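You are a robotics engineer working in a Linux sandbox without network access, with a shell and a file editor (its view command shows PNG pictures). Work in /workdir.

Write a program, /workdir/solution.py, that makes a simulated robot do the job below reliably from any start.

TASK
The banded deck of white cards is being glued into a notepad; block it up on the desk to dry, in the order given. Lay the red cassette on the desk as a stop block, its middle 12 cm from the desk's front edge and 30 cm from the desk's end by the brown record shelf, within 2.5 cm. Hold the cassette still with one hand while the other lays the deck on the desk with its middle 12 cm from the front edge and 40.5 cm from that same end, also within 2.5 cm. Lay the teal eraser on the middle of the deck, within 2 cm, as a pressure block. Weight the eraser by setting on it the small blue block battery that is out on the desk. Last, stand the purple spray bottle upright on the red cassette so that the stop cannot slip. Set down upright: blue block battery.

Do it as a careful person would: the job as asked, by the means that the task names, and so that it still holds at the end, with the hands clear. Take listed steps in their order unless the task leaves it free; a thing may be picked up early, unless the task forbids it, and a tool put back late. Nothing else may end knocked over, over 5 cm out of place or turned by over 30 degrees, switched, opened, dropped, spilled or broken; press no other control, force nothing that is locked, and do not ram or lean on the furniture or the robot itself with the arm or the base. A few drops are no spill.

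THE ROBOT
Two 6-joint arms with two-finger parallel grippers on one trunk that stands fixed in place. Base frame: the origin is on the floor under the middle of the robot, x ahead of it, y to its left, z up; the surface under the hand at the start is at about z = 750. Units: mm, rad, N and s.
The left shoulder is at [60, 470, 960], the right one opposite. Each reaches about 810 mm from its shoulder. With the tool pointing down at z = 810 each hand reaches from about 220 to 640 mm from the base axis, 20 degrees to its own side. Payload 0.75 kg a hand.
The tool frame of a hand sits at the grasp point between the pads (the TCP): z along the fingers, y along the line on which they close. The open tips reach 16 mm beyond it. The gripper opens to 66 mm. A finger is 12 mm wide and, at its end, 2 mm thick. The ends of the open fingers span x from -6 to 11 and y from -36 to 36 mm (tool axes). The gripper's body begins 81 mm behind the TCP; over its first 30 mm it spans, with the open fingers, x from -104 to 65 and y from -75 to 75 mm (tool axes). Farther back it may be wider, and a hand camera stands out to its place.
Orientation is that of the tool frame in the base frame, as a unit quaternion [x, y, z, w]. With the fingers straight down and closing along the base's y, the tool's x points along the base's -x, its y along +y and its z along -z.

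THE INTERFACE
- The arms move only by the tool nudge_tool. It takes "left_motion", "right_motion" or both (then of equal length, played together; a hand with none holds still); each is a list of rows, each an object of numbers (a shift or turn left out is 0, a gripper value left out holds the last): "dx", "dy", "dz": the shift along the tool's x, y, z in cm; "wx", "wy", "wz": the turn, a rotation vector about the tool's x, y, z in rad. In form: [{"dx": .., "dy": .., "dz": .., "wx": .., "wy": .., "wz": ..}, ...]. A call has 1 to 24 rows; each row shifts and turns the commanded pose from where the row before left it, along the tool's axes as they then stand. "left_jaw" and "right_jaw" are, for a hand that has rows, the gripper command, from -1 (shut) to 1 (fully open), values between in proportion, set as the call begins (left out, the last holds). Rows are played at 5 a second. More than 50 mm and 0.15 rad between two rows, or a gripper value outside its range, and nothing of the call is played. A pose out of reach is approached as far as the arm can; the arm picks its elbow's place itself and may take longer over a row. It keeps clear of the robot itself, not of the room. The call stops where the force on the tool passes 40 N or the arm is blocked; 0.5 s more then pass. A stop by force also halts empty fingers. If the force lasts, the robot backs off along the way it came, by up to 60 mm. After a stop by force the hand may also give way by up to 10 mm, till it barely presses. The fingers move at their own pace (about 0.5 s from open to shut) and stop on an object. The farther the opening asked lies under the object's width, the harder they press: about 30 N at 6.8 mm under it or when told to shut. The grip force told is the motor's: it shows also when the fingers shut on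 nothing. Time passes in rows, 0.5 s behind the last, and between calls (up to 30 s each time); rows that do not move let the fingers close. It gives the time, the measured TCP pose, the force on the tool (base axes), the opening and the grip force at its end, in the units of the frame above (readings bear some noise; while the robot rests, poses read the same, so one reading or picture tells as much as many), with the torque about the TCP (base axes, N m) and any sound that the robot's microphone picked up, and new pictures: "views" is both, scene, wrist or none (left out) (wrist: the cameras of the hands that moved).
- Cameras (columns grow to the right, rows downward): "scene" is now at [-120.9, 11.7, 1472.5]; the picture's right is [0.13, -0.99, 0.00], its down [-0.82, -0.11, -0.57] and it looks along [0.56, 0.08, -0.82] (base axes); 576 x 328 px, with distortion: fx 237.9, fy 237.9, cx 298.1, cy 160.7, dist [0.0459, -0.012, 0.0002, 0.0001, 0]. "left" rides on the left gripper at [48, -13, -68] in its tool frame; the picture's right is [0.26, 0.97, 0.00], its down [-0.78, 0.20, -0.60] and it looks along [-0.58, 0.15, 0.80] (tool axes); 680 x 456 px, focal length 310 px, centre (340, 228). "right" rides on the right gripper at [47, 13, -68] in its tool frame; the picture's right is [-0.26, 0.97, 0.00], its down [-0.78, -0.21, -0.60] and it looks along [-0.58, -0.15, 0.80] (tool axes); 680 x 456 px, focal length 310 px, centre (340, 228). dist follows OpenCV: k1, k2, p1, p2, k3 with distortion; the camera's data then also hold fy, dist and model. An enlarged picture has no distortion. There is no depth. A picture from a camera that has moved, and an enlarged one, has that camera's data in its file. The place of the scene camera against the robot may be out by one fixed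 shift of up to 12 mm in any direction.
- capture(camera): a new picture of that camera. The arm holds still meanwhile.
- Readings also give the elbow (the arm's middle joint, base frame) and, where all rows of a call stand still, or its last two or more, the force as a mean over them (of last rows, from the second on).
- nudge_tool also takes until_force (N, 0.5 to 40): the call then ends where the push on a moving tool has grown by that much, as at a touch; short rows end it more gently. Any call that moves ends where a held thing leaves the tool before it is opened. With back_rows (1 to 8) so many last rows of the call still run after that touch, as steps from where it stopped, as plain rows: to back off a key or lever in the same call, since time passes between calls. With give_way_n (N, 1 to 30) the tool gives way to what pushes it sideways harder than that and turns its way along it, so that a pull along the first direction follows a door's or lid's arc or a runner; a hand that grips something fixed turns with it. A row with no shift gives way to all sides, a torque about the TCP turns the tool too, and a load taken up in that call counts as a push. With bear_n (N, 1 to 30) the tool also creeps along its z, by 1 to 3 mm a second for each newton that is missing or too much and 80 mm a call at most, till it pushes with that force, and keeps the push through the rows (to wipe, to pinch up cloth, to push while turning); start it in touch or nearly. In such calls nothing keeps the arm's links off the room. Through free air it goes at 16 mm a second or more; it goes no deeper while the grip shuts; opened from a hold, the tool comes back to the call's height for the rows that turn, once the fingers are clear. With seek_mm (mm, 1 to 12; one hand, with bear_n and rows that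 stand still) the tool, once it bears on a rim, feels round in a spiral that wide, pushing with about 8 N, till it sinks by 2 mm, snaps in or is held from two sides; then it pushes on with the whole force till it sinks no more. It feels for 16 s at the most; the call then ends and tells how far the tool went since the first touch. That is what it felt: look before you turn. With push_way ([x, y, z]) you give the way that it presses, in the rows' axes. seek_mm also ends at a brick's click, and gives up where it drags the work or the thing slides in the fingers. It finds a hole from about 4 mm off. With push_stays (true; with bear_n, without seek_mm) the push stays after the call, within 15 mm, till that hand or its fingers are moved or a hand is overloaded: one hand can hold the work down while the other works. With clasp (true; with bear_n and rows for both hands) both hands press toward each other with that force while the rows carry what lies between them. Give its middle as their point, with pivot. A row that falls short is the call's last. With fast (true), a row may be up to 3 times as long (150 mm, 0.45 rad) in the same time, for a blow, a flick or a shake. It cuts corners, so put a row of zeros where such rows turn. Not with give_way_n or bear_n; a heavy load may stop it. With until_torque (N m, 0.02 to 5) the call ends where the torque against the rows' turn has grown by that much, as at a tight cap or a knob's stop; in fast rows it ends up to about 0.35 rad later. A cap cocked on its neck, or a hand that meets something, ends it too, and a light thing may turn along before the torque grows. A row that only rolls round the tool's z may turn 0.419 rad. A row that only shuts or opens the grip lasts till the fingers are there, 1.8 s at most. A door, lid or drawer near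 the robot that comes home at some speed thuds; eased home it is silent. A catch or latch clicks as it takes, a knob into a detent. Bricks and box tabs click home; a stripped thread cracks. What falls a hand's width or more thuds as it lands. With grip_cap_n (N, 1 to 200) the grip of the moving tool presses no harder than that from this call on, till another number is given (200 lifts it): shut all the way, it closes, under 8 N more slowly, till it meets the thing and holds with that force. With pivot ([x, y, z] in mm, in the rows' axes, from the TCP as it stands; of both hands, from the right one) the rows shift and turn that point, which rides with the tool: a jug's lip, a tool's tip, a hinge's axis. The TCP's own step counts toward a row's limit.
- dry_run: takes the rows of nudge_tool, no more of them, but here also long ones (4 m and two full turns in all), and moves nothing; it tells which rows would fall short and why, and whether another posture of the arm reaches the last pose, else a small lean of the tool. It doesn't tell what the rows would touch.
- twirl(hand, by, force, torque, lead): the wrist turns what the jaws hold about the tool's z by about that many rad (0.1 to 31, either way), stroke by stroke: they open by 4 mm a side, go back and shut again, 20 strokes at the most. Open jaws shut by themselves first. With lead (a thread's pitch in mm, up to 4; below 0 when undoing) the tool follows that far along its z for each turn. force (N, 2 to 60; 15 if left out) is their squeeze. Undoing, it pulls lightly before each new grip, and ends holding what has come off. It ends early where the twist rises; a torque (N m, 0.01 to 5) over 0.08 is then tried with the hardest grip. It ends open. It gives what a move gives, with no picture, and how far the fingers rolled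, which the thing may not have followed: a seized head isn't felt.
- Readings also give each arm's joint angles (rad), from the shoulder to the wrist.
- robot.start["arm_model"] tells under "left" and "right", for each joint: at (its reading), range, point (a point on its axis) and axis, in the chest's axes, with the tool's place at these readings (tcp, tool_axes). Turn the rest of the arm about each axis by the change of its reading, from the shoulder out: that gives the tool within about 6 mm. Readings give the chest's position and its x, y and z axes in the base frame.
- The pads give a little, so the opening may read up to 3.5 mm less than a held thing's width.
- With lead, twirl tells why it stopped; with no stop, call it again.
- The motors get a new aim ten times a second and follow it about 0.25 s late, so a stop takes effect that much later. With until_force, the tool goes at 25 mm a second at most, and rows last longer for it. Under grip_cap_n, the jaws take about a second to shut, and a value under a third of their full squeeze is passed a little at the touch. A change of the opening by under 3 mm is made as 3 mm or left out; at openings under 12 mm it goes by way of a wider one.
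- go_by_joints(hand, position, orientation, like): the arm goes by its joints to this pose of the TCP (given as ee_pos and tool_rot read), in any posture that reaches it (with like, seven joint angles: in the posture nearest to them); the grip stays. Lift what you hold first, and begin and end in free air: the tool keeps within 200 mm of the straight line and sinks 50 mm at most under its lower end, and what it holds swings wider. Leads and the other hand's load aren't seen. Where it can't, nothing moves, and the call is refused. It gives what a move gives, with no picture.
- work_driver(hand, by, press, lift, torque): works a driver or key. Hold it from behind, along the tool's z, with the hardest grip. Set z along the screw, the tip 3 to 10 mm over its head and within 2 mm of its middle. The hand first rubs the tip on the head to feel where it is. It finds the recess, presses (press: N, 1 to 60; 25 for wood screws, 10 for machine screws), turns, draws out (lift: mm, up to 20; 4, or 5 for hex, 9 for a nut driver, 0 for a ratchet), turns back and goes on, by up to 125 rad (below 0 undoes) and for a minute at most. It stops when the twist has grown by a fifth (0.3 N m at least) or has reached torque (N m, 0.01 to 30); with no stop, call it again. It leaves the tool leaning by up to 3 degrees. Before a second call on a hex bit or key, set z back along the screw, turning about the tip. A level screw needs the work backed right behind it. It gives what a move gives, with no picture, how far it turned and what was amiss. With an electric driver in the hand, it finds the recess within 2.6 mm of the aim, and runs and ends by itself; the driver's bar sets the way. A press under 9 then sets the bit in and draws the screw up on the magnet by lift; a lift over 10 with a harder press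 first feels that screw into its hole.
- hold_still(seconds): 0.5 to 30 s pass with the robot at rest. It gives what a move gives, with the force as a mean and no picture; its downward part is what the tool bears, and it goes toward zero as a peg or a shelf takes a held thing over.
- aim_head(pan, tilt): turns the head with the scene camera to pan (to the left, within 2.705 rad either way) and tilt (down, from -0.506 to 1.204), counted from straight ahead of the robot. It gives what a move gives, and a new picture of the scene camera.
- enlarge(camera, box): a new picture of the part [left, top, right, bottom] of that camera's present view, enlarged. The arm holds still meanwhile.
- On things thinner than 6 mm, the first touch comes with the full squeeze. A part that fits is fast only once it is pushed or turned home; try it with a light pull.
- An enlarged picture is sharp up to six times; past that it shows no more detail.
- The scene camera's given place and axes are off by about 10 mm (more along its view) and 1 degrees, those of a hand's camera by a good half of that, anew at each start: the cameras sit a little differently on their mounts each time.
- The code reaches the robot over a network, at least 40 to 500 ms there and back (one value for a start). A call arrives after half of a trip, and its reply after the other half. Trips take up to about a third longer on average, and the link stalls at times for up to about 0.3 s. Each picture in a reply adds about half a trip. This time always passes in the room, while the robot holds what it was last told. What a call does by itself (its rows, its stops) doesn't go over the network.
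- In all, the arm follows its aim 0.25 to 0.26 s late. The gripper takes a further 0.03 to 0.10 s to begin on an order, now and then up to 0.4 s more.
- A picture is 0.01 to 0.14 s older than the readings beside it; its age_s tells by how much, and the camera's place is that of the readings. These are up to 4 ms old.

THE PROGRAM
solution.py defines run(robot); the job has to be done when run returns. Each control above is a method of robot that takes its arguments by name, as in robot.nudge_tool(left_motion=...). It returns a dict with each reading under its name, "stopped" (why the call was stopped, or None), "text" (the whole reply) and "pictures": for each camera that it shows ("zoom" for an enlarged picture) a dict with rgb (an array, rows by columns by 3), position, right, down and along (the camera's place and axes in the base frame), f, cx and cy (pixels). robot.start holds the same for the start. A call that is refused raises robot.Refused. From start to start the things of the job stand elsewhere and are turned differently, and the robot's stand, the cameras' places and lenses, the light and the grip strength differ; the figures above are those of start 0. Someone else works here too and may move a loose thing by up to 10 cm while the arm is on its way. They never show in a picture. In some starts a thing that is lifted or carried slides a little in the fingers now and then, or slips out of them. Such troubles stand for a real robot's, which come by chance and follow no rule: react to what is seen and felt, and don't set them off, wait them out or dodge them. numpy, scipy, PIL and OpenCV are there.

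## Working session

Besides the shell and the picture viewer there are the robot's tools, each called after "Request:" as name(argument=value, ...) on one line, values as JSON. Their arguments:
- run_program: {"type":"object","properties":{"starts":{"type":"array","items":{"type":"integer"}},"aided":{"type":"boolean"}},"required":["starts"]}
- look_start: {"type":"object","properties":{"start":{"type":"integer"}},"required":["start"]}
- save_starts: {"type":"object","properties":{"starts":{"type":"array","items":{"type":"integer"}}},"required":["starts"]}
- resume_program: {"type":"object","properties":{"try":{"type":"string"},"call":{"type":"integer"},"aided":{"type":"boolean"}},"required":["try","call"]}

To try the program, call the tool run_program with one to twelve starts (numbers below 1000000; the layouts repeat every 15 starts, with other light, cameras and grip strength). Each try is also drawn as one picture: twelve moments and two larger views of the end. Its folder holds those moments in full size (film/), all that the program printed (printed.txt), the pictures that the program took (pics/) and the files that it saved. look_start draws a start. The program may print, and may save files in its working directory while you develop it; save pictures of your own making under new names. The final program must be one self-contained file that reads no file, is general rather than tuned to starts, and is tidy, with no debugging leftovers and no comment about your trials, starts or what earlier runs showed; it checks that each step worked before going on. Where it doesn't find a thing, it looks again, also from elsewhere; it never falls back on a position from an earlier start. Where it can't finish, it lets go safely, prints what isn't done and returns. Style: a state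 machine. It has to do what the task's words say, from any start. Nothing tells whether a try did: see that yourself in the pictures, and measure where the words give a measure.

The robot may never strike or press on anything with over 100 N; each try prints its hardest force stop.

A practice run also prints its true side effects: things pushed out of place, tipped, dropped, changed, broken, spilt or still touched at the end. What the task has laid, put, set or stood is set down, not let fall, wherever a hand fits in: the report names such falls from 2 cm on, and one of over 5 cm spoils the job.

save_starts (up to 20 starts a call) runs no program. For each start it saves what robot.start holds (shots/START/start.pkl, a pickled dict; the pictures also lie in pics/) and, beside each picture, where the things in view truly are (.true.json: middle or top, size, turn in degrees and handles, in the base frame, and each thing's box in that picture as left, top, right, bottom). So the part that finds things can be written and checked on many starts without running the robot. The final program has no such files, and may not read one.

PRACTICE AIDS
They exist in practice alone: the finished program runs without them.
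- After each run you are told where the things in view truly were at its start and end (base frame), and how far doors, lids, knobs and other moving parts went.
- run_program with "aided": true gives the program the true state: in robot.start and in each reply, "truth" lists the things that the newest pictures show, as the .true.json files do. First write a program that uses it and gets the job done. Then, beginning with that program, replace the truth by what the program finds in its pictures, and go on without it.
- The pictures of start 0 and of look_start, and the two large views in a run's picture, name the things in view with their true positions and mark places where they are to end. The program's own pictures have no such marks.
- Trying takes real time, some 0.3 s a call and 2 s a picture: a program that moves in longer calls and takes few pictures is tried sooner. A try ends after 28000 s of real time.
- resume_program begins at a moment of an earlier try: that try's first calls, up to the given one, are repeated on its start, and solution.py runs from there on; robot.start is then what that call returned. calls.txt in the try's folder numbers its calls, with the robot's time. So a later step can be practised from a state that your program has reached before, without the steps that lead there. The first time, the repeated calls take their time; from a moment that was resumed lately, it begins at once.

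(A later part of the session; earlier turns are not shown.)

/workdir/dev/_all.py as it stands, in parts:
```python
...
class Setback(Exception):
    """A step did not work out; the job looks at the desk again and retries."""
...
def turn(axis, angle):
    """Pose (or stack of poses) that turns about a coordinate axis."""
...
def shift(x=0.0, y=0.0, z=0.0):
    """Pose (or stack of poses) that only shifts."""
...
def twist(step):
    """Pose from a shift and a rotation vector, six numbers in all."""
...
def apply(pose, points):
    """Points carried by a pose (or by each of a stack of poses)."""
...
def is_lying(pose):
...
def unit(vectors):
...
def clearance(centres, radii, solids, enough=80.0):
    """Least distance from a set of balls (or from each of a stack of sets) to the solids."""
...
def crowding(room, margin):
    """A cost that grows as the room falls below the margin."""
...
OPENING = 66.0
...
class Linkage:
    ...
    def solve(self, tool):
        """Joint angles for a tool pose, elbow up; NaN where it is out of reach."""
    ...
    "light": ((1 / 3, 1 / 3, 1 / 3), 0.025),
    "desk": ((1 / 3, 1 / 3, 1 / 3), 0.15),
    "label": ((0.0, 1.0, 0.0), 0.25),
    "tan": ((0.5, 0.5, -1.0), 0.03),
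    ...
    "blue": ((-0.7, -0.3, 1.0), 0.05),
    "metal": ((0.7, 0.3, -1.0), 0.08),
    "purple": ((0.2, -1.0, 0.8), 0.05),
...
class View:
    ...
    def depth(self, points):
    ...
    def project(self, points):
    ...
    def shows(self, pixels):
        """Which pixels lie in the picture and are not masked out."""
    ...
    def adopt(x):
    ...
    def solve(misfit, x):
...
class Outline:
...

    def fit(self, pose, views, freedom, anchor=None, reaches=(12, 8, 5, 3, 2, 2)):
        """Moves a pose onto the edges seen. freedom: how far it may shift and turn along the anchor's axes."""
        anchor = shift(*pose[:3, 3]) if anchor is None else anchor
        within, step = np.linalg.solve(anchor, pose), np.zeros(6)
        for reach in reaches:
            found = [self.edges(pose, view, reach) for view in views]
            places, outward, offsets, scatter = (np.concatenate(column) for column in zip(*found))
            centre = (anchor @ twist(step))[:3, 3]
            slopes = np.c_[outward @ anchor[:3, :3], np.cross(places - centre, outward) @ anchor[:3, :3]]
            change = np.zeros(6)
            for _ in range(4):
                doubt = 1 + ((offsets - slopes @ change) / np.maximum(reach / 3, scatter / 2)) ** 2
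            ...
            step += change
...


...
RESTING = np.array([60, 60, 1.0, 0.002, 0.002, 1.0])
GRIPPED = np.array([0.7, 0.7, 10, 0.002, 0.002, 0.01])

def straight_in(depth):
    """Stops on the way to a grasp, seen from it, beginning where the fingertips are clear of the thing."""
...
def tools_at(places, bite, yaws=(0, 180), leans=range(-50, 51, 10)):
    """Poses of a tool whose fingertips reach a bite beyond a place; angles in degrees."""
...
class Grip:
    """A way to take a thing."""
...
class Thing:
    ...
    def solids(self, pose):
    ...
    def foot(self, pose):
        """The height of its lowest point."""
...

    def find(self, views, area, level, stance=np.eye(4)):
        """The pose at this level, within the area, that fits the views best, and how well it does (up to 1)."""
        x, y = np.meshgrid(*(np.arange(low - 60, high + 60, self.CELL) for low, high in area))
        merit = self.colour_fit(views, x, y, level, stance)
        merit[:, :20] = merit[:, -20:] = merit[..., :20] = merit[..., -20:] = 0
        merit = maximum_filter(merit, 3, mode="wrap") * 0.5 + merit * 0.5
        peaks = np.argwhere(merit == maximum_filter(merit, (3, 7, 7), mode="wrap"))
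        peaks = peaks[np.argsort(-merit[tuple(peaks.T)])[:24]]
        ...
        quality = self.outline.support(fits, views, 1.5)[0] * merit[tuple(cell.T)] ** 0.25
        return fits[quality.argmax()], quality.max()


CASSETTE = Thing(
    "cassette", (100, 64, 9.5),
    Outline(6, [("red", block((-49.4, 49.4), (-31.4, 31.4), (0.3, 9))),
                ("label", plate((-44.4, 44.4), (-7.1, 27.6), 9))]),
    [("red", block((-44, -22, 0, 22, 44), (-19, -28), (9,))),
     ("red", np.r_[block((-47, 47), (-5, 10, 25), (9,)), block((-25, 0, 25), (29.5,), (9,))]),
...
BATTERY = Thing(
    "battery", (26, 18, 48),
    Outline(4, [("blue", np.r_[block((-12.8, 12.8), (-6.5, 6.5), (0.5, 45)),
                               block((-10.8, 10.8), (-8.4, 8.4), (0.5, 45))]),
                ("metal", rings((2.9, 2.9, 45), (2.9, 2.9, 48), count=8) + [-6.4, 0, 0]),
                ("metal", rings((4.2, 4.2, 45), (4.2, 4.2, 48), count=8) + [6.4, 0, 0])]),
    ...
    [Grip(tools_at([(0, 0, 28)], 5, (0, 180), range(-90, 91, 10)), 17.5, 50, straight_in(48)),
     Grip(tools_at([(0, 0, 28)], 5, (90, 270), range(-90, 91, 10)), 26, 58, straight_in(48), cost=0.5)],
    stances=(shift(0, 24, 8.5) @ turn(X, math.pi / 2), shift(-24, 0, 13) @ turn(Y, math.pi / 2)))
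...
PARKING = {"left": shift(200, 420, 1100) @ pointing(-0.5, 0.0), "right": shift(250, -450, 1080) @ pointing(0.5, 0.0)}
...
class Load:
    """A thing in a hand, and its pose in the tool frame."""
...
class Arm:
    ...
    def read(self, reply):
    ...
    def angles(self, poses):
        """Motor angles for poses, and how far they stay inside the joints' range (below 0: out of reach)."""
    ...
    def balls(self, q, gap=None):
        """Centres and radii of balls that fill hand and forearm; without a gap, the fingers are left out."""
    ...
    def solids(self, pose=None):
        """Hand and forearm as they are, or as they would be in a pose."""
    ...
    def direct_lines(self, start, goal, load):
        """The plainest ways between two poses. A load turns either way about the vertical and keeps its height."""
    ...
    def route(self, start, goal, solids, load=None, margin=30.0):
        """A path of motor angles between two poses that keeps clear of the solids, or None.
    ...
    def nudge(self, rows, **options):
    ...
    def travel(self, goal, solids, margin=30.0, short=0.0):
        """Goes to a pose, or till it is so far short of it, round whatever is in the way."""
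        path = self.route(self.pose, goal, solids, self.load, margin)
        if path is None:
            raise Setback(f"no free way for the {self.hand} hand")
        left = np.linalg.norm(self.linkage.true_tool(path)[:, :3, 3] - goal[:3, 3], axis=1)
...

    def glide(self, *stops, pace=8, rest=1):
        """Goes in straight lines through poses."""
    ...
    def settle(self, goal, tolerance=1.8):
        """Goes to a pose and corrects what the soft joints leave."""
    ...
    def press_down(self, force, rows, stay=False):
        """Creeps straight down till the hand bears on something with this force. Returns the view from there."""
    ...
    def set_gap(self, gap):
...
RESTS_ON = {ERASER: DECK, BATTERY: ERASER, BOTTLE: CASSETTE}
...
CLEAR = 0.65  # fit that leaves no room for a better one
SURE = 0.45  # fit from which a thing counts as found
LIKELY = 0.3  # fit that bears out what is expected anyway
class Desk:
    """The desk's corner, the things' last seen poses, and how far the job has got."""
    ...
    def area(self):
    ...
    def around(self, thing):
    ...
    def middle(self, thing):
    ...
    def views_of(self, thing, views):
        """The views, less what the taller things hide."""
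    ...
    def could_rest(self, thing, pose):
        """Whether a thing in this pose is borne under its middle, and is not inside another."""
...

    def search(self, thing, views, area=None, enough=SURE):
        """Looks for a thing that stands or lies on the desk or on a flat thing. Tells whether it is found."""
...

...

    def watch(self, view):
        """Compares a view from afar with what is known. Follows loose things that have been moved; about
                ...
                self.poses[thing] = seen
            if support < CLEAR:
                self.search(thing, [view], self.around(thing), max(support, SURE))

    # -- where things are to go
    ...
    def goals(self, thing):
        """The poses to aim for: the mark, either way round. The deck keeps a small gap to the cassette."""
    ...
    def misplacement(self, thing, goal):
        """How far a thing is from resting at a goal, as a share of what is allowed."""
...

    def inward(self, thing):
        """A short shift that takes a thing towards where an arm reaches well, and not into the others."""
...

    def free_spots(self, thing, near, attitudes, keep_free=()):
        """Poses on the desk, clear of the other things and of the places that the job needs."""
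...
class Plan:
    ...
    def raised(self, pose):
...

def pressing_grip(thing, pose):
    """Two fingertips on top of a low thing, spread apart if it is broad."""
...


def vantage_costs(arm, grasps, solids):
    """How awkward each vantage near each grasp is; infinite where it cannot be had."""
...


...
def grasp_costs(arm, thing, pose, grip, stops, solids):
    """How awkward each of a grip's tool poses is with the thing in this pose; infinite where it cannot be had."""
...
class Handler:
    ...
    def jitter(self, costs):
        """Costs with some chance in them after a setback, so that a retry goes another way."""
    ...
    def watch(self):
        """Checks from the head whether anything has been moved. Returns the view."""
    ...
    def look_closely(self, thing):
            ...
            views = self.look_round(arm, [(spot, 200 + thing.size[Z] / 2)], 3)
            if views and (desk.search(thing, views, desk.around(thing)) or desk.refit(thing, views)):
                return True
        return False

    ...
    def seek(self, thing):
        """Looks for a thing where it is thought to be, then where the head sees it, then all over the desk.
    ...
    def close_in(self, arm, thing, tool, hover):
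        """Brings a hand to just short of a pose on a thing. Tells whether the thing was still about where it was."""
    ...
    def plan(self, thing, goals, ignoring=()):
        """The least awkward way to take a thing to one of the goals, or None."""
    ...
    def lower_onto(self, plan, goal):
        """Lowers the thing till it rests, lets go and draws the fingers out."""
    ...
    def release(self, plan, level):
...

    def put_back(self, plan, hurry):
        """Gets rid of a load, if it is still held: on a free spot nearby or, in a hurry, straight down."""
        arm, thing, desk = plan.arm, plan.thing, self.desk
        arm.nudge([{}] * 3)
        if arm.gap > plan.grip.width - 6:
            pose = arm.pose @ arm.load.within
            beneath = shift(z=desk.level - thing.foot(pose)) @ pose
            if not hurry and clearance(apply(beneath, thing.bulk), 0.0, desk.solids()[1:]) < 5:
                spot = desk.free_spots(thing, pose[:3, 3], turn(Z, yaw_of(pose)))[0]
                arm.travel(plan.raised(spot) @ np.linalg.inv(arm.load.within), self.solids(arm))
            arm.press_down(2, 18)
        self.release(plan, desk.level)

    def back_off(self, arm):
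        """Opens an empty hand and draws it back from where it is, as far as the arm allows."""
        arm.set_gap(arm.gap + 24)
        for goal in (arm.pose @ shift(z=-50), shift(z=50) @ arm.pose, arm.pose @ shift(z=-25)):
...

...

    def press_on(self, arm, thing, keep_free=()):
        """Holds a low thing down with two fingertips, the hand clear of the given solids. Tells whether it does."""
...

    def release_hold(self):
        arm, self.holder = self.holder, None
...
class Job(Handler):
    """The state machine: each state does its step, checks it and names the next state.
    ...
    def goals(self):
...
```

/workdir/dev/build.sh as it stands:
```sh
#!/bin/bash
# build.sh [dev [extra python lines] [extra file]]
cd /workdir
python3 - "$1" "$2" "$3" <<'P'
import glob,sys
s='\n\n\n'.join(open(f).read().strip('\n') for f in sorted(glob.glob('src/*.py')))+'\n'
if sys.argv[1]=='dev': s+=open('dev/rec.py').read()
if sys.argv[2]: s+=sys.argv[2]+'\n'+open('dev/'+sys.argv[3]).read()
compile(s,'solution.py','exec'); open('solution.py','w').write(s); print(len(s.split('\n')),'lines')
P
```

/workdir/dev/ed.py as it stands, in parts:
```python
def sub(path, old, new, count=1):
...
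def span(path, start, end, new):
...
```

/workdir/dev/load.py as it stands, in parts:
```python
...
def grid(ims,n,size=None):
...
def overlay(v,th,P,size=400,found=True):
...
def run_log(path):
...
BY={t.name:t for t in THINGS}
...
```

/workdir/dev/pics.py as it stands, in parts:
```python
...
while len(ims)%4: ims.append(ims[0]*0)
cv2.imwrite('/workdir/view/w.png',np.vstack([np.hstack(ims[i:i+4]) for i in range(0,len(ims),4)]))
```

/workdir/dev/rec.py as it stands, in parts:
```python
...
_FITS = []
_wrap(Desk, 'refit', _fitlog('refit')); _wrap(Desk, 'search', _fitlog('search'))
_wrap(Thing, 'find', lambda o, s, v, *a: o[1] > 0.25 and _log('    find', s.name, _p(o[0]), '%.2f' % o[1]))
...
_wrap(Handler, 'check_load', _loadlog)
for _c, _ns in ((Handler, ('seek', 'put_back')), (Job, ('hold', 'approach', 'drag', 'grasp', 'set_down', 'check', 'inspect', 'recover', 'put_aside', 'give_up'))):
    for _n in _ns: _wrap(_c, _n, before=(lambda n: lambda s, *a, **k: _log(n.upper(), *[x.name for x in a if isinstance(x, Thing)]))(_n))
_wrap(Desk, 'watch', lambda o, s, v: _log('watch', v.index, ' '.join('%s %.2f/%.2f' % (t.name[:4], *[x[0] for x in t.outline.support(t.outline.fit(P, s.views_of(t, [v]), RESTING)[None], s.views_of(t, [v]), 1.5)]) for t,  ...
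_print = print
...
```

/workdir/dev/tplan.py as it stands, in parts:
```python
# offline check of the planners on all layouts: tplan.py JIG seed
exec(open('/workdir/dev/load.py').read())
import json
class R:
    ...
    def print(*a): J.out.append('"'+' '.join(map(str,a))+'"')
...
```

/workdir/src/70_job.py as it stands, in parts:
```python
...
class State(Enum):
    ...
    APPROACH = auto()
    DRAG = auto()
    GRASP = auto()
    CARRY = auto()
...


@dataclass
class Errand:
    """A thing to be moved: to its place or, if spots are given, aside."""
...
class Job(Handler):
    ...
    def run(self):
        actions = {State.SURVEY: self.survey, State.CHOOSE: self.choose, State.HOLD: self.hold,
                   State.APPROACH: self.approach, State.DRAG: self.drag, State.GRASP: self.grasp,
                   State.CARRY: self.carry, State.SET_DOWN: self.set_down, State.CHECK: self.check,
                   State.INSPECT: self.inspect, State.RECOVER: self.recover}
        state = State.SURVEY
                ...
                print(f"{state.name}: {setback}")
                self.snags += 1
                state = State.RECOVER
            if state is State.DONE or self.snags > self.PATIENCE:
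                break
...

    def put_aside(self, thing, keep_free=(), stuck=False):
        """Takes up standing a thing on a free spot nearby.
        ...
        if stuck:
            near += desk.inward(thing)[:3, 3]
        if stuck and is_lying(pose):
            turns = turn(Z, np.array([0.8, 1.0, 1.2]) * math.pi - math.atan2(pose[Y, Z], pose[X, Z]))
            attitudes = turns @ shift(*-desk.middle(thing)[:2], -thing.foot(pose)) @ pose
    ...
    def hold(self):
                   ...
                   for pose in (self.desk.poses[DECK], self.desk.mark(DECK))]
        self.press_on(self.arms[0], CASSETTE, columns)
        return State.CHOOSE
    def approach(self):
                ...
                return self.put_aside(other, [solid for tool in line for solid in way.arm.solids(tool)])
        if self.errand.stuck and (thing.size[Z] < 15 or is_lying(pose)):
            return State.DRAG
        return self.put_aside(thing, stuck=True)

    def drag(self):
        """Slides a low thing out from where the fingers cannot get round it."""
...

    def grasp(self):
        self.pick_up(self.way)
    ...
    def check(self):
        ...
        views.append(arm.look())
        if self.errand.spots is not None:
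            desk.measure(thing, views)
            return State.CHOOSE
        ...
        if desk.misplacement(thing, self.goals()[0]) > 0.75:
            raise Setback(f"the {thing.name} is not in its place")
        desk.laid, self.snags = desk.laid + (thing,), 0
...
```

```bash
cd /workdir && export OMP_NUM_THREADS=1 OPENBLAS_NUM_THREADS=1 && for s in 11 12 13 14; do timeout 500 python3 dev/tplan.py 1 $s > /tmp/tp1_$s.txt 2>&1 & done; wait; cat /tmp/tp1_*.txt | grep -c done; cat /tmp/tp1_*.txt | grep "aside\|DRAG\|not done\|Error" | cut -c1-260
```

```text
60
0 cassette(252 189 y-73) (375 190)aside bott:l0 10° | cass:l0 20° | hold 20° | deck:r0 0° | eras:r0 0° | batt:r0 20° | bott:l0 0° | "done" 4s
6 battery(368 -44 y92) (368 -44)aside batt:r0 0° | cass:l1 0° | hold 20° | deck:r0 0° | eras:r0 0° | batt:r0 0° | bott:l0 10° | "done" 5s
7 battery(415 80 y54) (415 80)aside batt:l0 20° | cass:l1 10° | hold 20° | deck:r1 20° | eras:r0 20° | batt:l0 20° | bott:l0 40° | "done" 6s
2 battery(564 -54 y-158) (493 122)aside bott:l0 10° | cass:l1 10° | hold 20° | deck:r0 0° | eras:r0 0° | batt:r0 30° | bott:l0 30° | "done" 6s
3 battery(508 111 y84) cass:l1 0° | hold 40° | deck:r1 10° | eras:r0 0° | (439 220)aside bott:l0 0° | batt:l0 10° | bott:l0 10° | "done" 7s
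1 bottle(495 209 y100) (495 209)aside bott:l0 0° | cass:l1 10° | hold 20° | deck:r1 20° | eras:r0 20° | batt:l1 30° | bott:l0 10° | "done" 6s
4 battery(409 84 y-123) (409 84)aside batt:l0 0° | cass:l1 20° | hold 20° | deck:r0 10° | eras:r0 10° | batt:l0 10° | bott:l0 0° | "done" 6s
7 battery(592 67 y50) cass:l1 10° | hold 20° | deck:r1 20° | eras:r0 20° | (562 221)aside bott:l0 40° | batt:l1 30° | bott:l0 10° | "done" 5s
8 bottle(449 77 y8) (449 77)aside bott:l0 20° | cass:l1 10° | hold 20° | deck:r0 0° | eras:r0 0° | batt:r1 20° | bott:l0 20° | "done" 6s
10 battery(466 48 y-143) (466 48)aside batt:r0 30° | cass:l0 10° | hold 20° | deck:r0 0° | eras:r0 10° | batt:r0 20° | bott:l0 10° | "done" 5s
14 eraser(369 -115 y-116) cass:l0 0° | (369 -115)aside eras:r0 0° | hold 20° | deck:r0 0° | eras:r0 0° | batt:l0 10° | bott:l0 0° | "done" 3s
0 cassette(245 61 y-85) DRAG 0° | cass:l0 20° | hold 40° | deck:r0 0° | eras:r0 0° | batt:r0 20° | bott:l0 0° | "done" 4s
2 eraser(448 -246 y-102) (493 122)aside bott:l0 20° | cass:l0 20° | hold 20° | deck:r0 10° | eras:r0 0° | batt:r0 20° | bott:l0 30° | "done" 5s
14 eraser(343 -93 y-73) cass:l0 0° | (343 -93)aside eras:r0 0° | hold 20° | deck:r0 0° | eras:r0 10° | batt:l0 10° | bott:l0 0° | "done" 6s
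```

```bash
cd /workdir && rm -f view/w.png && cat > /tmp/a.py <<'E'
exec(open('/workdir/dev/load.py').read())
ims=[]
for run in ('011_start30','011_start31','011_start34','011_start36','011_start37','011_start43'):
    L,K,V=run_log(run); n=0; last=-99
    for i,d in enumerate(L['views']):
        t=d['truth'].get('battery')
        if t and t['tilt']>60 and d['who']!='zoom' and t['centre'][2]<775:
            v=V[i]; p=v.project(np.array(t['centre'],float))
            if v.shows(p) and n<5:
                r=int(45*v.focal/v.depth(np.array(t['centre'],float))); k=100/r
                im=cv2.warpAffine(np.clip(v.balanced*230,0,255).astype(np.uint8),np.array([[k,0,100-k*p[0]],[0,k,100-k*p[1]]]),(200,200),flags=cv2.INTER_CUBIC)
                cv2.putText(im,run[-2:]+':%d'%i,(3,15),0,.5,(255,0,0),1); ims.append(im); n+=1
    print(run,n,t)
cv2.imwrite('view/w.png',grid(ims,8)[...,::-1])
E
python3 /tmp/a.py
```

```text
011_start30 5 {'name': 'block battery', 'centre': [358.0, -51.0, 767.0], 'size': [26.0, 18.0, 48.0], 'yaw': 124.0, 'tilt': 75, 'foot_top_z': [750.0, 784.0]}
011_start31 5 {'name': 'block battery', 'centre': [570.0, 49.0, 759.0], 'size': [26.0, 18.0, 48.0], 'yaw': 109.0, 'tilt': 90, 'foot_top_z': [750.0, 767.0]}
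011_start34 5 {'name': 'block battery', 'centre': [366.0, -1.0, 797.0], 'size': [26.0, 18.0, 48.0], 'yaw': -89.0, 'tilt': 0, 'foot_top_z': [773.0, 821.0]}
011_start36 5 {'name': 'block battery', 'centre': [317.0, -111.0, 797.0], 'size': [26.0, 18.0, 48.0], 'yaw': 90.0, 'tilt': 0, 'foot_top_z': [773.0, 821.0]}
011_start37 5 {'name': 'block battery', 'centre': [476.0, 99.0, 759.0], 'size': [26.0, 18.0, 48.0], 'yaw': 0.0, 'tilt': 90, 'foot_top_z': [750.0, 767.0]}
011_start43 5 {'name': 'block battery', 'centre': [318.0, -57.0, 797.0], 'size': [26.0, 18.0, 48.0], 'yaw': 90.0, 'tilt': 0, 'foot_top_z': [773.0, 821.0]}
```

View /workdir/view/w.png

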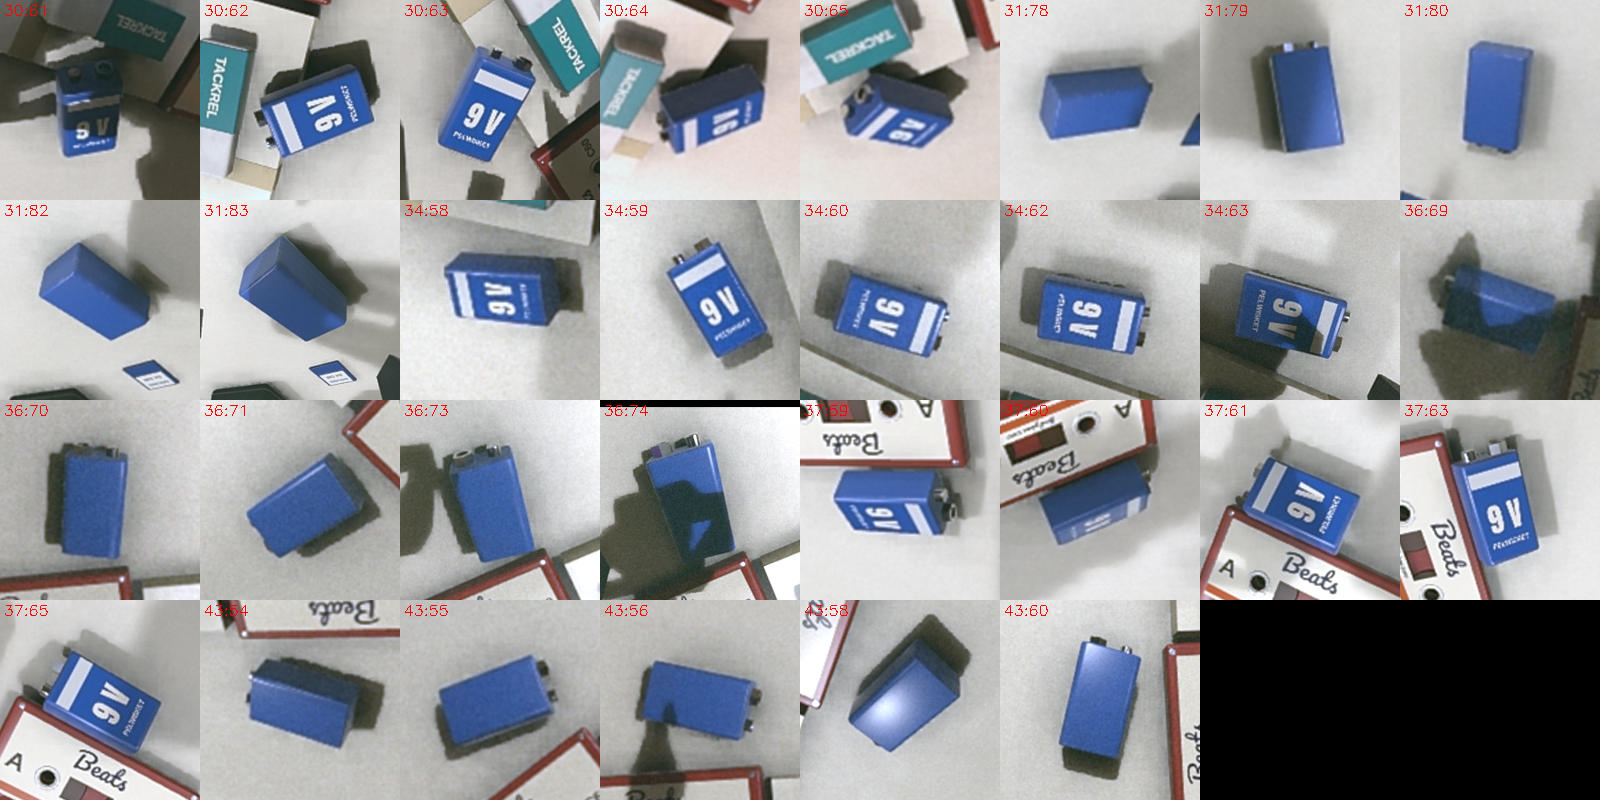

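```bash
cd /workdir && grep -n "no free way" -B32 -A12 runs/011_start31/dbg.txt | grep -v "view\|find" | sed 's/ dq \[[^]]*\]//' | cut -c1-200; grep "bottle" runs/011_start31/dbg.txt | head -8 | cut -c1-160
```

```text
200- 322.9 #144   pressed right (420.1 -2.5 778.2 y-90.6 t20.6) F [-11.0, -12.9, 8.2] gap 21.1
201- 324.4 #145   gap right 54 54.2 (421.9 -1.2 777.6 y-90.4 t20.9)
202- 326.9 #146   glide right (421.4 -12.2 806.5 y-90.4 t20.9) err [1.8 2.8 7.3] [ 0.5 -0.7 -0.8] F [15.1, 18.1, -5.4] gap 53.9
203- 326.9 #146 CHECK
204- 328.3 #147   gap right 66.0 66.0 (422.3 -9.8 813.7 y-89.7 t21.5)
206- 331.7 #149   glide right (419.5 -65.0 846.0 y-90.4 t20.0) err [-0.4  1.4  1.1] [ 0.2 -0.4 -0.3] F [14.3, 14.6, -4.6] gap 66.0
208- 332.8 #150 refit eraser [48, 49] True (418.4 -0.6 760.9 y-89.8 t0.0) true(417.0 2.0 761 y-90 t0) sup 0.74 shown 2.00
209- 332.8 #150 APPROACH
210- 332.8 #150 PLAN battery left (547.9 50.7 783.7 y8.3 t30.0) -> (418.3 7.5 808.3 y-89.8 t30.0) grip 0 
211- 339.5 #152   travel right (250.0 -450.0 1080.0 y-151.4 t0.0) err [-0.7  0.1  2.1] q [ 0.11 -0.56  2.01  0.    1.7  -0.33] gap 66.0
212- 340.7 #153   gap left 66.0 66.0 (197.7 422.2 1099.1 y151.3 t0.0)
213- 348.2 #155   travel left (535.8 48.9 874.8 y8.3 t30.0) err [-1.7  0.5 -5.8] q [ 0.89  0.96  0.75 -0.56  1.2  -1.98] gap 66.0
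215- 348.2 #156 watch 50 batt 0.00/0.00 bott 0.58/0.20 cass 0.85/1.00 deck 0.84/0.65 eras 0.86/1.00 
217- 349.6 #157 refit battery [51] True (557.7 52.1 748.2 y7.0 t0.0) true(555.0 55.0 750 y-166 t0) sup 0.84 shown 1.00
218- 351.5 #158   glide left (525.8 48.2 825.2 y7.0 t30.0) err [ 0.2  1.2 -4.5] [0.3 0.  0.2] F [4.1, -6.6, 3.7] gap 66.0
220- 352.6 #159 refit battery [52] True (556.2 52.8 747.9 y15.1 t0.0) true(555.0 55.0 750 y-166 t0) sup 0.85 shown 1.00
221- 352.6 #159 refit battery [51, 52] True (556.3 52.5 747.4 y14.5 t0.0) true(555.0 55.0 750 y-166 t0) sup 0.93 shown 2.00
222- 352.6 #159 GRASP
223- 354.1 #160   gap left 50 49.9 (525.5 50.1 817.6 y6.8 t29.7)
224- 356.4 #161   glide left (533.0 46.4 810.5 y14.5 t30.0) err [ 1.1 -1.3  4.3] [-0.5  0.1  0. ] F [-17.8, 23.9, 1.7] gap 49.9
225- 357.8 #162   glide left (533.0 46.4 810.5 y14.5 t30.0) err [-0.   0.8 -1. ] [-0.1  0.1 -0.1] F [3.5, -5.0, 4.0] gap 49.9
226- 359.9 #163   glide left (548.5 50.5 782.8 y14.5 t30.0) err [-0.   0.   2.6] [-0.1  0.2 -0.3] F [-19.5, 20.9, 4.9] gap 49.9
227- 361.3 #164   glide left (548.5 50.5 782.8 y14.5 t30.0) err [ 1.  -1.7 -0.6] [0.1 0.  0.1] F [-19.7, 23.8, 3.7] gap 49.9
228- 362.8 #165   gap left 0 16.4 (550.1 48.9 781.0 y14.2 t30.4)
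229- 365.4 #166   glide left (550.1 48.9 820.6 y14.2 t30.4) err [ 1.  -1.3  2.1] [-0.1 -0.4 -0. ] F [2.3, -3.3, -8.7] gap 16.4
231- 366.4 #167 load battery [ 0.1 -0.2 -1.   0.   0.   0. ] (559.3 49.2 787.6 y14.2 t0.1) true(557.0 53.0 792 y-166 t0) gap 16.4
232: 366.4 #167 SAID CARRY: no free way for the left hand
233- 366.4 #167 RECOVER
234- 366.4 #167 PUT_BACK
236- 372.1 #169   pressed left (558.4 44.5 806.5 y16.1 t31.2) F [-8.5, 8.1, 3.4] gap 16.4
237- 373.6 #170 TRULY MOVED block battery [565.0, 50.0, 799.0] -165.0 -> [568.0, 42.0, 774.0] -165.0 0
238- 373.6 #170   gap left 50 50.5 (559.7 44.7 806.1 y16.1 t31.3)
239- 376.6 #171   glide left (535.1 40.2 847.1 y16.1 t31.3) err [2.3 0.8 2.6] [-0.1  0.4 -0.5] F [18.5, -21.7, -5.0] gap 50.5
240- 378.1 #172   gap left 74.5 65.4 (536.4 42.1 850.1 y16.8 t31.6)
241- 380.1 #173   glide left (510.7 37.4 892.7 y16.8 t31.6) err [ 0.4  0.5 -4.8] [ 0.3  0.1 -0.2] F [18.1, -24.4, -2.7] gap 65.4
243- 380.1 #174 watch 55 bott 0.53/0.18 cass 0.85/1.00 deck 0.84/0.65 eras 0.86/1.00 batt 0.07/0.33 DOUBT battery
244- 387.7 #176   travel left (200.0 420.0 1100.0 y151.4 t0.0) err [-3.2 -0.  -0.4] q [ 0.38 -0.69  2.02 -0.1   1.82 -0.11] gap 65.4
  12.0 #6     find bottle (595.4 220.5 750.2 y112.2 t0.0) 0.65
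  12.0 #6     find bottle (601.8 224.9 776.0 y106.7 t90.0) 0.37
  12.0 #6     find bottle (606.2 218.3 776.0 y-69.9 t90.0) 0.32
  12.0 #6 search bottle [0] True (595.4 220.5 750.2 y112.2 t0.0) true(563.7 216.5 750 y117 t0) sup 0.79 shown 0.81
 147.2 #51     find bottle (567.6 214.0 750.0 y107.4 t0.0) 0.66
 147.2 #51     find bottle (567.0 214.2 776.0 y108.2 t90.0) 0.45
 147.2 #51     find bottle (589.2 229.9 775.9 y-89.6 t90.0) 0.38
 147.2 #51 search bottle [19] True (567.6 214.0 750.0 y107.4 t0.0) true(563.7 216.5 750 y117 t0) sup 0.79 shown 0.76
```

```bash
cd /workdir && grep "watch\|search bottle\|refit cassette\|refit deck" runs/011_start31/dbg.txt | awk '$1<366' | tail -12 | cut -c1-150; cat > /tmp/a.py <<'E'
exec(open('/workdir/dev/load.py').read())
L,K,V=run_log('011_start31')
class R: start=L['start']
J=Job(R()); D=J.desk; D.front,D.end,D.level=L['desk']
for a in J.arms: a.linkage.error=L['errors'][a.hand]
for what,n,vs,P,ok in L['fits']:
    if max(vs)<=52 and what!='load': D.poses[BY[n]]=P
print({t.name:P[:3,3].round() for t,P in D.poses.items()})
arm=J.arms[0]; arm.q=L['views'][53]['reading']; arm.gap=16.4; J.arms[1].q=J.arms[1].angles(PARKING['right'])[0]
P=[f for f in L['fits'] if f[0]=='load' and f[2]==[53]][0][3]; del D.poses[BATTERY]
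load=Load(BATTERY,np.linalg.solve(arm.pose,P)); S=J.solids(arm)
for g in D.goals(BATTERY):
    goal=shift(z=14)@g@np.linalg.inv(load.within)
    print(arm.angles(np.array([arm.pose,goal])))
    for m in (30,20,10): print(m,arm.route(arm.pose,goal,S,load,m) is not None)
    for line in arm.direct_lines(arm.pose,goal,load):
        q,sp=arm.angles(line); print(sp[::4].round(2),clearance(*arm.balls(q,33),S)[::4].round())
E
python3 /tmp/a.py
```

```text
 219.9 #86 refit cassette [30, 31] True (420.4 98.1 747.7 y-89.6 t0.0) true(419.0 100.0 750 y-90 t0) sup 0.93 shown 1.64
 227.2 #90 refit cassette [32] True (422.2 96.0 748.6 y-89.7 t0.0) true(420.0 99.0 750 y-90 t0) sup 0.82 shown 0.45
 233.6 #93 watch 33 deck 0.88/1.00 eras 0.91/1.00 batt 0.80/1.00 bott 0.71/0.36 cass 0.81/0.71 
 234.9 #94 refit deck [34] True (423.5 -129.4 748.4 y-90.0 t0.0) true(423.0 -129.0 750 y-90 t0) sup 0.73 shown 1.00
 238.3 #96 refit deck [35] True (423.4 -129.3 747.6 y-90.2 t0.0) true(423.0 -129.0 750 y-90 t0) sup 0.71 shown 0.91
 238.3 #96 refit deck [34, 35] True (423.4 -129.1 747.6 y-90.2 t0.0) true(423.0 -129.0 750 y-90 t0) sup 0.76 shown 1.91
 263.2 #110 refit cassette [37] True (421.3 97.9 747.8 y-89.9 t0.0) true(420.0 98.0 750 y-90 t0) sup 0.72 shown 0.59
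 278.0 #119 refit deck [39, 40] True (418.0 -7.1 748.1 y-89.8 t0.0) true(417.0 -7.0 750 y-89 t0) sup 0.81 shown 1.81
 293.6 #126 watch 41 eras 0.74/1.00 batt 0.80/1.00 bott 0.78/0.77 cass 0.84/1.00 deck 0.90/1.00 
 314.4 #139 refit deck [45] True (419.3 -8.3 748.6 y-90.2 t0.0) true(417.0 -7.0 750 y-89 t0) sup 0.64 shown 0.51
 318.0 #141 refit deck [46] True (418.7 -4.3 748.0 y-90.0 t0.0) true(417.0 -7.0 750 y-89 t0) sup 0.51 shown 0.48
 348.2 #156 watch 50 batt 0.00/0.00 bott 0.58/0.20 cass 0.85/1.00 deck 0.84/0.65 eras 0.86/1.00 
{'cassette': array([421.,  98., 748.]), 'deck': array([419.,  -4., 748.]), 'eraser': array([418.,  -1., 761.]), 'battery': array([556.,  53., 747.]), 'bottle': array([568., 214., 750.])}
(array([[ 0.881     ,  1.145     ,  0.532     , -0.586     ,  1.255     , -1.895     ],
       [ 0.8249077 ,  0.74511068,  1.32422347,  0.44103378,  0.76823002,  2.06590532]]), array([-0.088     ,  0.37488932]))
30 False
20 True
10 True
[-0.09  0.1   0.18  0.24  0.29  0.33  0.11 -0.14 -0.07  0.19  0.4   0.39  0.38] [69. 69. 69. 69. 69. 69. 60. 52. 47. 45. 44. 44. 44.]
[-0.09 -1.   -1.   -1.   -1.   -1.   -1.   -1.   -1.   -1.   -0.13  0.21  0.35] [69. 80. 80. 80. 80. 80. 80. 80. 80. 80. 25. 44. 44.]
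(array([[ 0.881     ,  1.145     ,  0.532     , -0.586     ,  1.255     , -1.895     ],
       [ 1.04964835,  0.        ,  0.        ,  0.        ,  0.        ,  0.        ]]), array([-0.088, -1.   ]))
30 False
20 False
10 False
[-0.09 -0.25 -1.   -1.   -1.   -1.   -1.   -1.   -1.   -1.   -1.   -1.   -1.  ] [69. 69. 80. 80. 80. 80. 80. 80. 80. 80. 80. 80. 80.]
[-0.09  0.19  0.12  0.09  0.24  0.12 -1.   -1.   -1.   -1.   -1.   -1.   -1.  ] [69. 57. 39. 32. 43.  9. 80. 80. 80. 80. 80. 80. 80.]
```

```bash
cd /workdir && cp -r src dev/src_v012 && cat dev/ed.py && cat > /tmp/e.py <<'E'
exec(open('/workdir/dev/ed.py').read())
# ---- cues
sub('20','''    "desk": ((1 / 3, 1 / 3, 1 / 3), 0.15),\n''','')
sub('20','''"metal": ((0.7, 0.3, -1.0), 0.08)''','''"metal": ((0.3, 0.1, -1.0), 0.08)''')
# ---- fit and find
sub('30','''    def fit(self, pose, views, freedom, anchor=None, reaches=(12, 8, 5, 3, 2, 2)):
        """Moves a pose onto the edges seen. freedom: how far it may shift and turn along the anchor's axes."""
        anchor = shift(*pose[:3, 3]) if anchor is None else anchor
        within, step = np.linalg.solve(anchor, pose), np.zeros(6)
        for reach in reaches:
''','''    def fit(self, pose, views, freedom):
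        """Moves a pose onto the edges seen. freedom: how far it may shift along and turn about the base's axes."""
        anchor = shift(*pose[:3, 3])
        within, step = np.linalg.solve(anchor, pose), np.zeros(6)
        for reach in np.minimum((12, 8, 5, 3, 2, 2), 3 * freedom[:3].max()):
''')
sub('30','''            centre = (anchor @ twist(step))[:3, 3]
            slopes = np.c_[outward @ anchor[:3, :3], np.cross(places - centre, outward) @ anchor[:3, :3]]
''','''            slopes = np.c_[outward, np.cross(places - pose[:3, 3], outward)]
''')
sub('30','''GRIPPED = np''','''UNTOUCHED = np.array([1.5, 1.5, 1.0, 0.002, 0.002, 0.02])
TUMBLED = np.array([60, 60, 8.0, 0.2, 0.2, 1.0])
GRIPPED = np''')
sub('30','''    def find(self, views, area, level, stance=np.eye(4)):
        """The pose at this level, within the area, that fits the views best, and how well it does (up to 1)."""
''','''    def find(self, views, area, level, stance, any_yaw=True):
        """The poses at this level, within the area, that fit the views best, each with how well (up to 1)."""
''')
sub('30','''        merit[:, :20] = merit[:, -20:] = merit[..., :20] = merit[..., -20:] = 0
''','''        merit[:, :20] = merit[:, -20:] = merit[..., :20] = merit[..., -20:] = 0
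        merit[self.YAWS[:, X, X] < -0.1] *= any_yaw
''')
sub('30','''        return fits[quality.argmax()], quality.max()''','''        return list(zip(fits, quality))''')
sub('30','''     Grip(tools_at([(0, 0, 28)], 5, (90, 270), range(-90, 91, 10)), 26, 58, straight_in(48), cost=0.5)],''',
'''     Grip(tools_at([(0, 0, 28)], 5, (90, 270), range(-90, 91, 10)), 26, 58, straight_in(48), cost=0.5),
     Grip(tools_at([(0, 0, 14)], 4, (90, 270), range(-90, 91, 10)), 26, 44, straight_in(40), cost=2.5),
     Grip(np.concatenate([shift(z=24) @ turn(X, side * math.pi / 2) @ tools_at([(0, 0, 0)], 4, (0, 180))
                          for side in (1, -1)]), 47, OPENING, straight_in(35), cost=3.0)],''')
# ---- travel
sub('40','''        path = self.route(self.pose, goal, solids, self.load, margin)
        if path is None:
''','''        paths = (self.route(self.pose, goal, solids, self.load, share * margin) for share in (1, 0.6))
        path = next((path for path in paths if path is not None), None)
        if path is None:
''')
# ---- desk
span('50','    def search(self','    def watch(self','''    def adopt(self, thing, fits, enough):
        """Takes the likeliest of some poses, if it fits well enough. Tells whether it does."""
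        heading = self.poses[thing][:3, X] if thing in self.poses else np.zeros(3)

        def merit(fit):
            pose, quality = fit
            as_before = not is_lying(pose) and pose[:3, X] @ heading > 0
            return quality + 0.05 * pose[Z, Z] + 0.1 * as_before + 0.2 * self.could_rest(thing, pose)

        pose, quality = max(fits, key=merit)
        if quality >= enough:
            self.poses[thing] = pose
        return quality >= enough

    def search(self, thing, views, area=None, enough=SURE):
        """Looks for a thing that stands or lies on the desk or on a flat thing. Tells whether it is found."""
        floors = [(area or self.area(), self.level)]
        for base in RESTS_ON.values():
            if thing in RESTS_ON and base is not thing and base in self.poses and base not in self.doubtful:
                x, y, z = (self.poses[base] @ shift(z=base.size[Z]))[:3, 3]
                floors.append((((x - 40, x + 40), (y - 55, y + 55)), z))
        views = self.views_of(thing, views)
        return self.adopt(thing, [fit for floor in floors for stance in (np.eye(4), *thing.stances)
                                  for fit in thing.find(views, *floor, stance)], enough)

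    def trace(self, thing, views, enough):
        """Looks for a thing that has been shifted, but neither tipped nor turned round. Tells whether it is found."""
        stance = shift(*-self.middle(thing)[:2]) @ self.poses[thing]
        fits = thing.find(self.views_of(thing, views), self.around(thing), 0.0, stance, any_yaw=False)
        return self.adopt(thing, fits, enough)

    def refit(self, thing, views, freedom=RESTING):
        """Measures a thing where it was last seen, in views from close by. Returns the fit; 0 if it is not there."""
        views = self.views_of(thing, views)
        shown = thing.outline.support(self.poses[thing][None], views, 1.5)[1][0]
        pose = thing.outline.fit(self.poses[thing], views, freedom if shown > 0.6 else UNTOUCHED)
        support = thing.outline.support(pose[None], views, 1.5)[0][0]
        if support < SURE:
            return 0.0
        self.poses[thing] = pose
        self.doubtful.discard(thing)
        return support

    def measure(self, thing, views, freedom=RESTING):
        """Measures a thing where it was last seen or, if it fits better, near there. Returns the fit, or 0."""
        self.doubtful.add(thing)
        support = self.refit(thing, views, freedom)
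        if support < CLEAR and self.trace(thing, views, max(support + 0.05, SURE)):
            return self.refit(thing, views, freedom)
        return support

''')
sub('50','''            if support < CLEAR:
                self.search(thing, [view], self.around(thing), max(support, SURE))
''','''            if support < CLEAR and not self.trace(thing, [view], max(support + 0.05, SURE)) and support < LIKELY:
                self.doubtful.add(thing)
''')
span('50','    def inward(self','    def free_spots','')
# ---- handler
span('60','def pressing_grip','def vantage_costs','')
sub('60','''@dataclass
class Plan:''','''# Two fingertips, spread apart, on top of the cassette.
PRESSING = Grip(tools_at([(x, 0, CASSETTE.size[Z]) for x in (-24, 0, 24)], 0, range(0, 360, 30), range(-40, 41, 10)),
                0, 30, straight_in(30))


@dataclass
class Plan:''')
sub('60','''            if views and (desk.search(thing, views, desk.around(thing)) or desk.refit(thing, views)):
                return True
''','''            if views and (desk.search(thing, views, desk.around(thing), LIKELY) or desk.refit(thing, views)):
                if desk.refit(thing, views, TUMBLED if is_lying(desk.poses[thing]) else RESTING):
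                    return True
''')
span('60','    def put_back','    def back_off','''    def put_back(self, plan, hurry):
        """Gets rid of a load, if it is still held: on the bare desk nearby or, in a hurry, on what lies beneath."""
        arm, thing, desk = plan.arm, plan.thing, self.desk
        arm.nudge([{}] * 3)
        if arm.gap < plan.grip.width - 6:
            return self.release(plan, desk.level)
        pose = arm.pose @ arm.load.within
        lowered = shift(z=np.linspace(0, desk.level - thing.foot(pose), 40)) @ pose
        blocked = clearance(apply(lowered, thing.bulk), 0.0, desk.solids()[1:]) < (0 if hurry else 5)
        rest = lowered[blocked.argmax() if blocked.any() else -1]
        if blocked.any() and not hurry:
            rest = desk.free_spots(thing, pose[:3, 3], shift(*-lowered[-1, :2, 3], -desk.level) @ lowered[-1:])[0]
            arm.travel(plan.raised(rest) @ np.linalg.inv(arm.load.within), self.solids(arm))
        self.lower_onto(plan, rest)

''')
span('60','    def press_on','    def release_hold','''    def hold_cassette(self, arm, keep_free):
        """Holds the cassette down with two fingertips, the hand clear of the given solids."""
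        desk, pose = self.desk, self.desk.poses[CASSETTE]
        hands = arm.balls(arm.angles(pose @ PRESSING.tools)[0], PRESSING.opening)
        costs = grasp_costs(arm, CASSETTE, pose, PRESSING, PRESSING.way_in, desk.solids(but=[CASSETTE]))
        costs += 7 * crowding(clearance(*hands, keep_free), 60)
        if costs.min() == np.inf:
            raise Setback("no way to hold the cassette")
        place = PRESSING.tools[self.jitter(costs).argmin()]
        if self.close_in(arm, CASSETTE, place, PRESSING.way_in[0]):
            tool = desk.poses[CASSETTE] @ place
            self.holder = arm
            arm.set_gap(PRESSING.opening)
            arm.settle(shift(z=10) @ tool, 2.5)
            arm.glide(shift(z=3) @ tool, pace=3)
            desk.refit(CASSETTE, [arm.press_down(4, 8, stay=True)])
            if abs(arm.pose[Z, 3] - tool[Z, 3]) > 7:
                raise Setback("the fingertips are not on the cassette")

''')
# ---- job
sub('70','    DRAG = auto()\n','')
sub('70','''                   State.APPROACH: self.approach, State.DRAG: self.drag, State.GRASP: self.grasp,
                   State.CARRY: self.carry, State.SET_DOWN: self.set_down, State.CHECK: self.check,
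                   State.INSPECT: self.inspect, State.RECOVER: self.recover}''','''                   State.APPROACH: self.approach, State.GRASP: self.grasp, State.CARRY: self.carry,
                   State.SET_DOWN: self.set_down, State.CHECK: self.check, State.INSPECT: self.inspect,
                   State.RECOVER: self.recover}''')
span('70','    def drag(self','    def grasp(self','')
sub('70','self.press_on(self.arms[0], CASSETTE, columns)','self.hold_cassette(self.arms[0], columns)')
sub('70','''            near += desk.inward(thing)[:3, 3]
''','''            near += 70 * unit((360, math.copysign(150, near[Y]), near[Z]) - near)
''')
sub('70','''np.array([0.8, 1.0, 1.2]) * math.pi''','''np.arange(0.5, 1.6, 0.25) * math.pi''')
sub('70','''        self.snags += 1
        for other in desk.poses:
''','''        self.snags += 1
        for other in () if is_lying(pose) and not self.errand.stuck else desk.poses:
''')
sub('70','''        if self.errand.stuck and (thing.size[Z] < 15 or is_lying(pose)):
            return State.DRAG
''','')
span('70','''        if self.errand.spots is not None:
            desk.measure(thing, views)''','''            raise Setback(f"the {thing.name} is not in its place")''','''        support = desk.measure(thing, views, RESTING * [1, 1, 3, 1, 1, 1]) or desk.measure(thing, views[1:])
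        aside = self.errand.spots is not None
        if support < (CLEAR if thing is BATTERY else SURE) or not aside and self.misplaced(thing):
            self.seek(thing)
        if aside:
            return State.CHOOSE
        if self.misplaced(thing):
''')
sub('70','''    def put_aside(self''','''    def misplaced(self, thing):
        return self.desk.misplacement(thing, self.goals()[0]) > 0.75

    def put_aside(self''')
E
python3 /tmp/e.py && sed -i "s/'approach', 'drag', 'grasp'/'approach', 'grasp'/; s/^_wrap(Thing, 'find'.*/_wrap(Thing, 'find', lambda o, s, v, *a, **k: (lambda b: b[1] > 0.25 and _log('    find', s.name, _p(b[0]), '%.2f' % b[1]))(max(o, key=lambda f: f[1])))/; s/_wrap(Desk, 'search', _fitlog('search'))/_wrap(Desk, 'search', _fitlog('search')); _wrap(Desk, 'trace', _fitlog('trace'))/" dev/rec.py && dev/build.sh dev && sed -n '/def check(self/,/def inspect/p' src/70_job.py
```

```text
def sub(path, old, new, count=1):
    import glob
    path=glob.glob('/workdir/src/'+path+'*')[0] if '/' not in path else path
    s=open(path).read()
    assert s.count(old)>=1, (path, old[:70])
    open(path,'w').write(s.replace(old,new,count))
def span(path, start, end, new):
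    import glob
    path=glob.glob('/workdir/src/'+path+'*')[0] if '/' not in path else path
    s=open(path).read(); i=s.index(start); j=s.index(end,i) if end else len(s)
    open(path,'w').write(s[:i]+new+s[j:])
1822 lines
    def check(self):
        """Looks at where the thing has come to rest."""
        thing, arm, desk = self.way.thing, self.way.arm, self.desk
        arm.set_gap(OPENING)
        views = [self.overview() if thing is BOTTLE else arm.look()]
        arm.glide(vantage(arm, desk.poses[thing] @ self.way.tool, self.solids(arm)), pace=12)
        views.append(arm.look())
        support = desk.measure(thing, views, RESTING * [1, 1, 3, 1, 1, 1]) or desk.measure(thing, views[1:])
        aside = self.errand.spots is not None
        if support < (CLEAR if thing is BATTERY else SURE) or not aside and self.misplaced(thing):
            self.seek(thing)
        if aside:
            return State.CHOOSE
        if self.misplaced(thing):
            raise Setback(f"the {thing.name} is not in its place")
        desk.laid, self.snags = desk.laid + (thing,), 0
        self.release_hold()
        return State.CHOOSE

    def inspect(self):
```

```bash
cd /workdir && rm -f view/w.png && cat > /tmp/a.py <<'E'
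exec(open('/workdir/dev/load.py').read())
ims=[]
for run in ('011_start30','011_start31','011_start34','011_start36','011_start37','011_start43'):
    L,K,V=run_log(run); D=Desk(); D.front,D.end,D.level=L['desk']; D.doubtful=set()
    for what,n,vs,P,ok in L['fits']:
        if what=='search' and n=='battery' and len(vs)==3:
            views=[V[i] for i in vs]; t=views[-1].truth['battery']; D.poses[BATTERY]=shift(*t['centre'][:2],D.level)
            vv=D.views_of(BATTERY,views)
            out=[]
            for st in (np.eye(4),*BATTERY.stances):
                F=sorted(BATTERY.find(vv,D.around(BATTERY),D.level,st),key=lambda f:-f[1]); b=F[0]
                o=[f for f in F if f[0][:3,2]@b[0][:3,2]<0]
                out.append('%.2f/%.2f'%(b[1],o[0][1] if o else 0))
            ok=D.search(BATTERY,views,D.around(BATTERY),LIKELY); s=D.refit(BATTERY,views,TUMBLED if is_lying(D.poses[BATTERY]) else RESTING); Q=D.poses[BATTERY]
            print(run,vs,out,ok,'%.2f'%s,(D.middle(BATTERY)-t['centre']).round(),'tilt',np.degrees(np.arccos(Q[2,2])).round(),t['tilt'])
            if t['tilt']>10: ims+=[overlay(v,BATTERY,Q,200,False) for v in views]
        if what!='load' and ok: D.poses[BY[n]]=P
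cv2.imwrite('view/w.png',grid(ims,6)[...,::-1])
E
python3 /tmp/a.py
```

```text
011_start30 [61, 62, 63] ['0.39/0.00', '0.56/0.47', '0.49/0.47'] True 0.45 [10. -1.  7.] tilt 0.0 75
011_start30 [64, 65, 66] ['0.34/0.00', '0.51/0.50', '0.64/0.60'] True 0.00 [16. -2.  7.] tilt 0.0 75
011_start31 [57, 58, 59] ['0.89/0.00', '0.35/0.29', '0.49/0.44'] True 0.90 [ 1. -3. -3.] tilt 0.0 0
011_start31 [78, 79, 80] ['0.48/0.00', '0.77/0.76', '0.55/0.54'] True 0.82 [ 1. -4. -5.] tilt 85.0 90
011_start34 [58, 59, 60] ['0.36/0.00', '0.72/0.72', '0.54/0.48'] True 0.82 [-8.  0. -0.] tilt 86.0 90
011_start36 [69, 70, 71] ['0.51/0.00', '0.79/0.76', '0.63/0.63'] True 0.85 [1. 2. 4.] tilt 91.0 90
011_start36 [86, 87, 88] ['0.41/0.00', '0.88/0.73', '0.67/0.55'] True 0.91 [3. 3. 0.] tilt 87.0 90
011_start37 [59, 60, 61] ['0.30/0.00', '0.48/0.37', '0.56/0.50'] True 0.70 [-2. -1.  0.] tilt 87.0 90
011_start37 [74, 75, 76] ['0.34/0.00', '0.67/0.65', '0.53/0.48'] True 0.71 [-56. -83.  40.] tilt 0.0 90
011_start43 [54, 55, 56] ['0.44/0.00', '0.89/0.78', '0.62/0.59'] True 0.93 [ 1. -0. -1.] tilt 90.0 90
```

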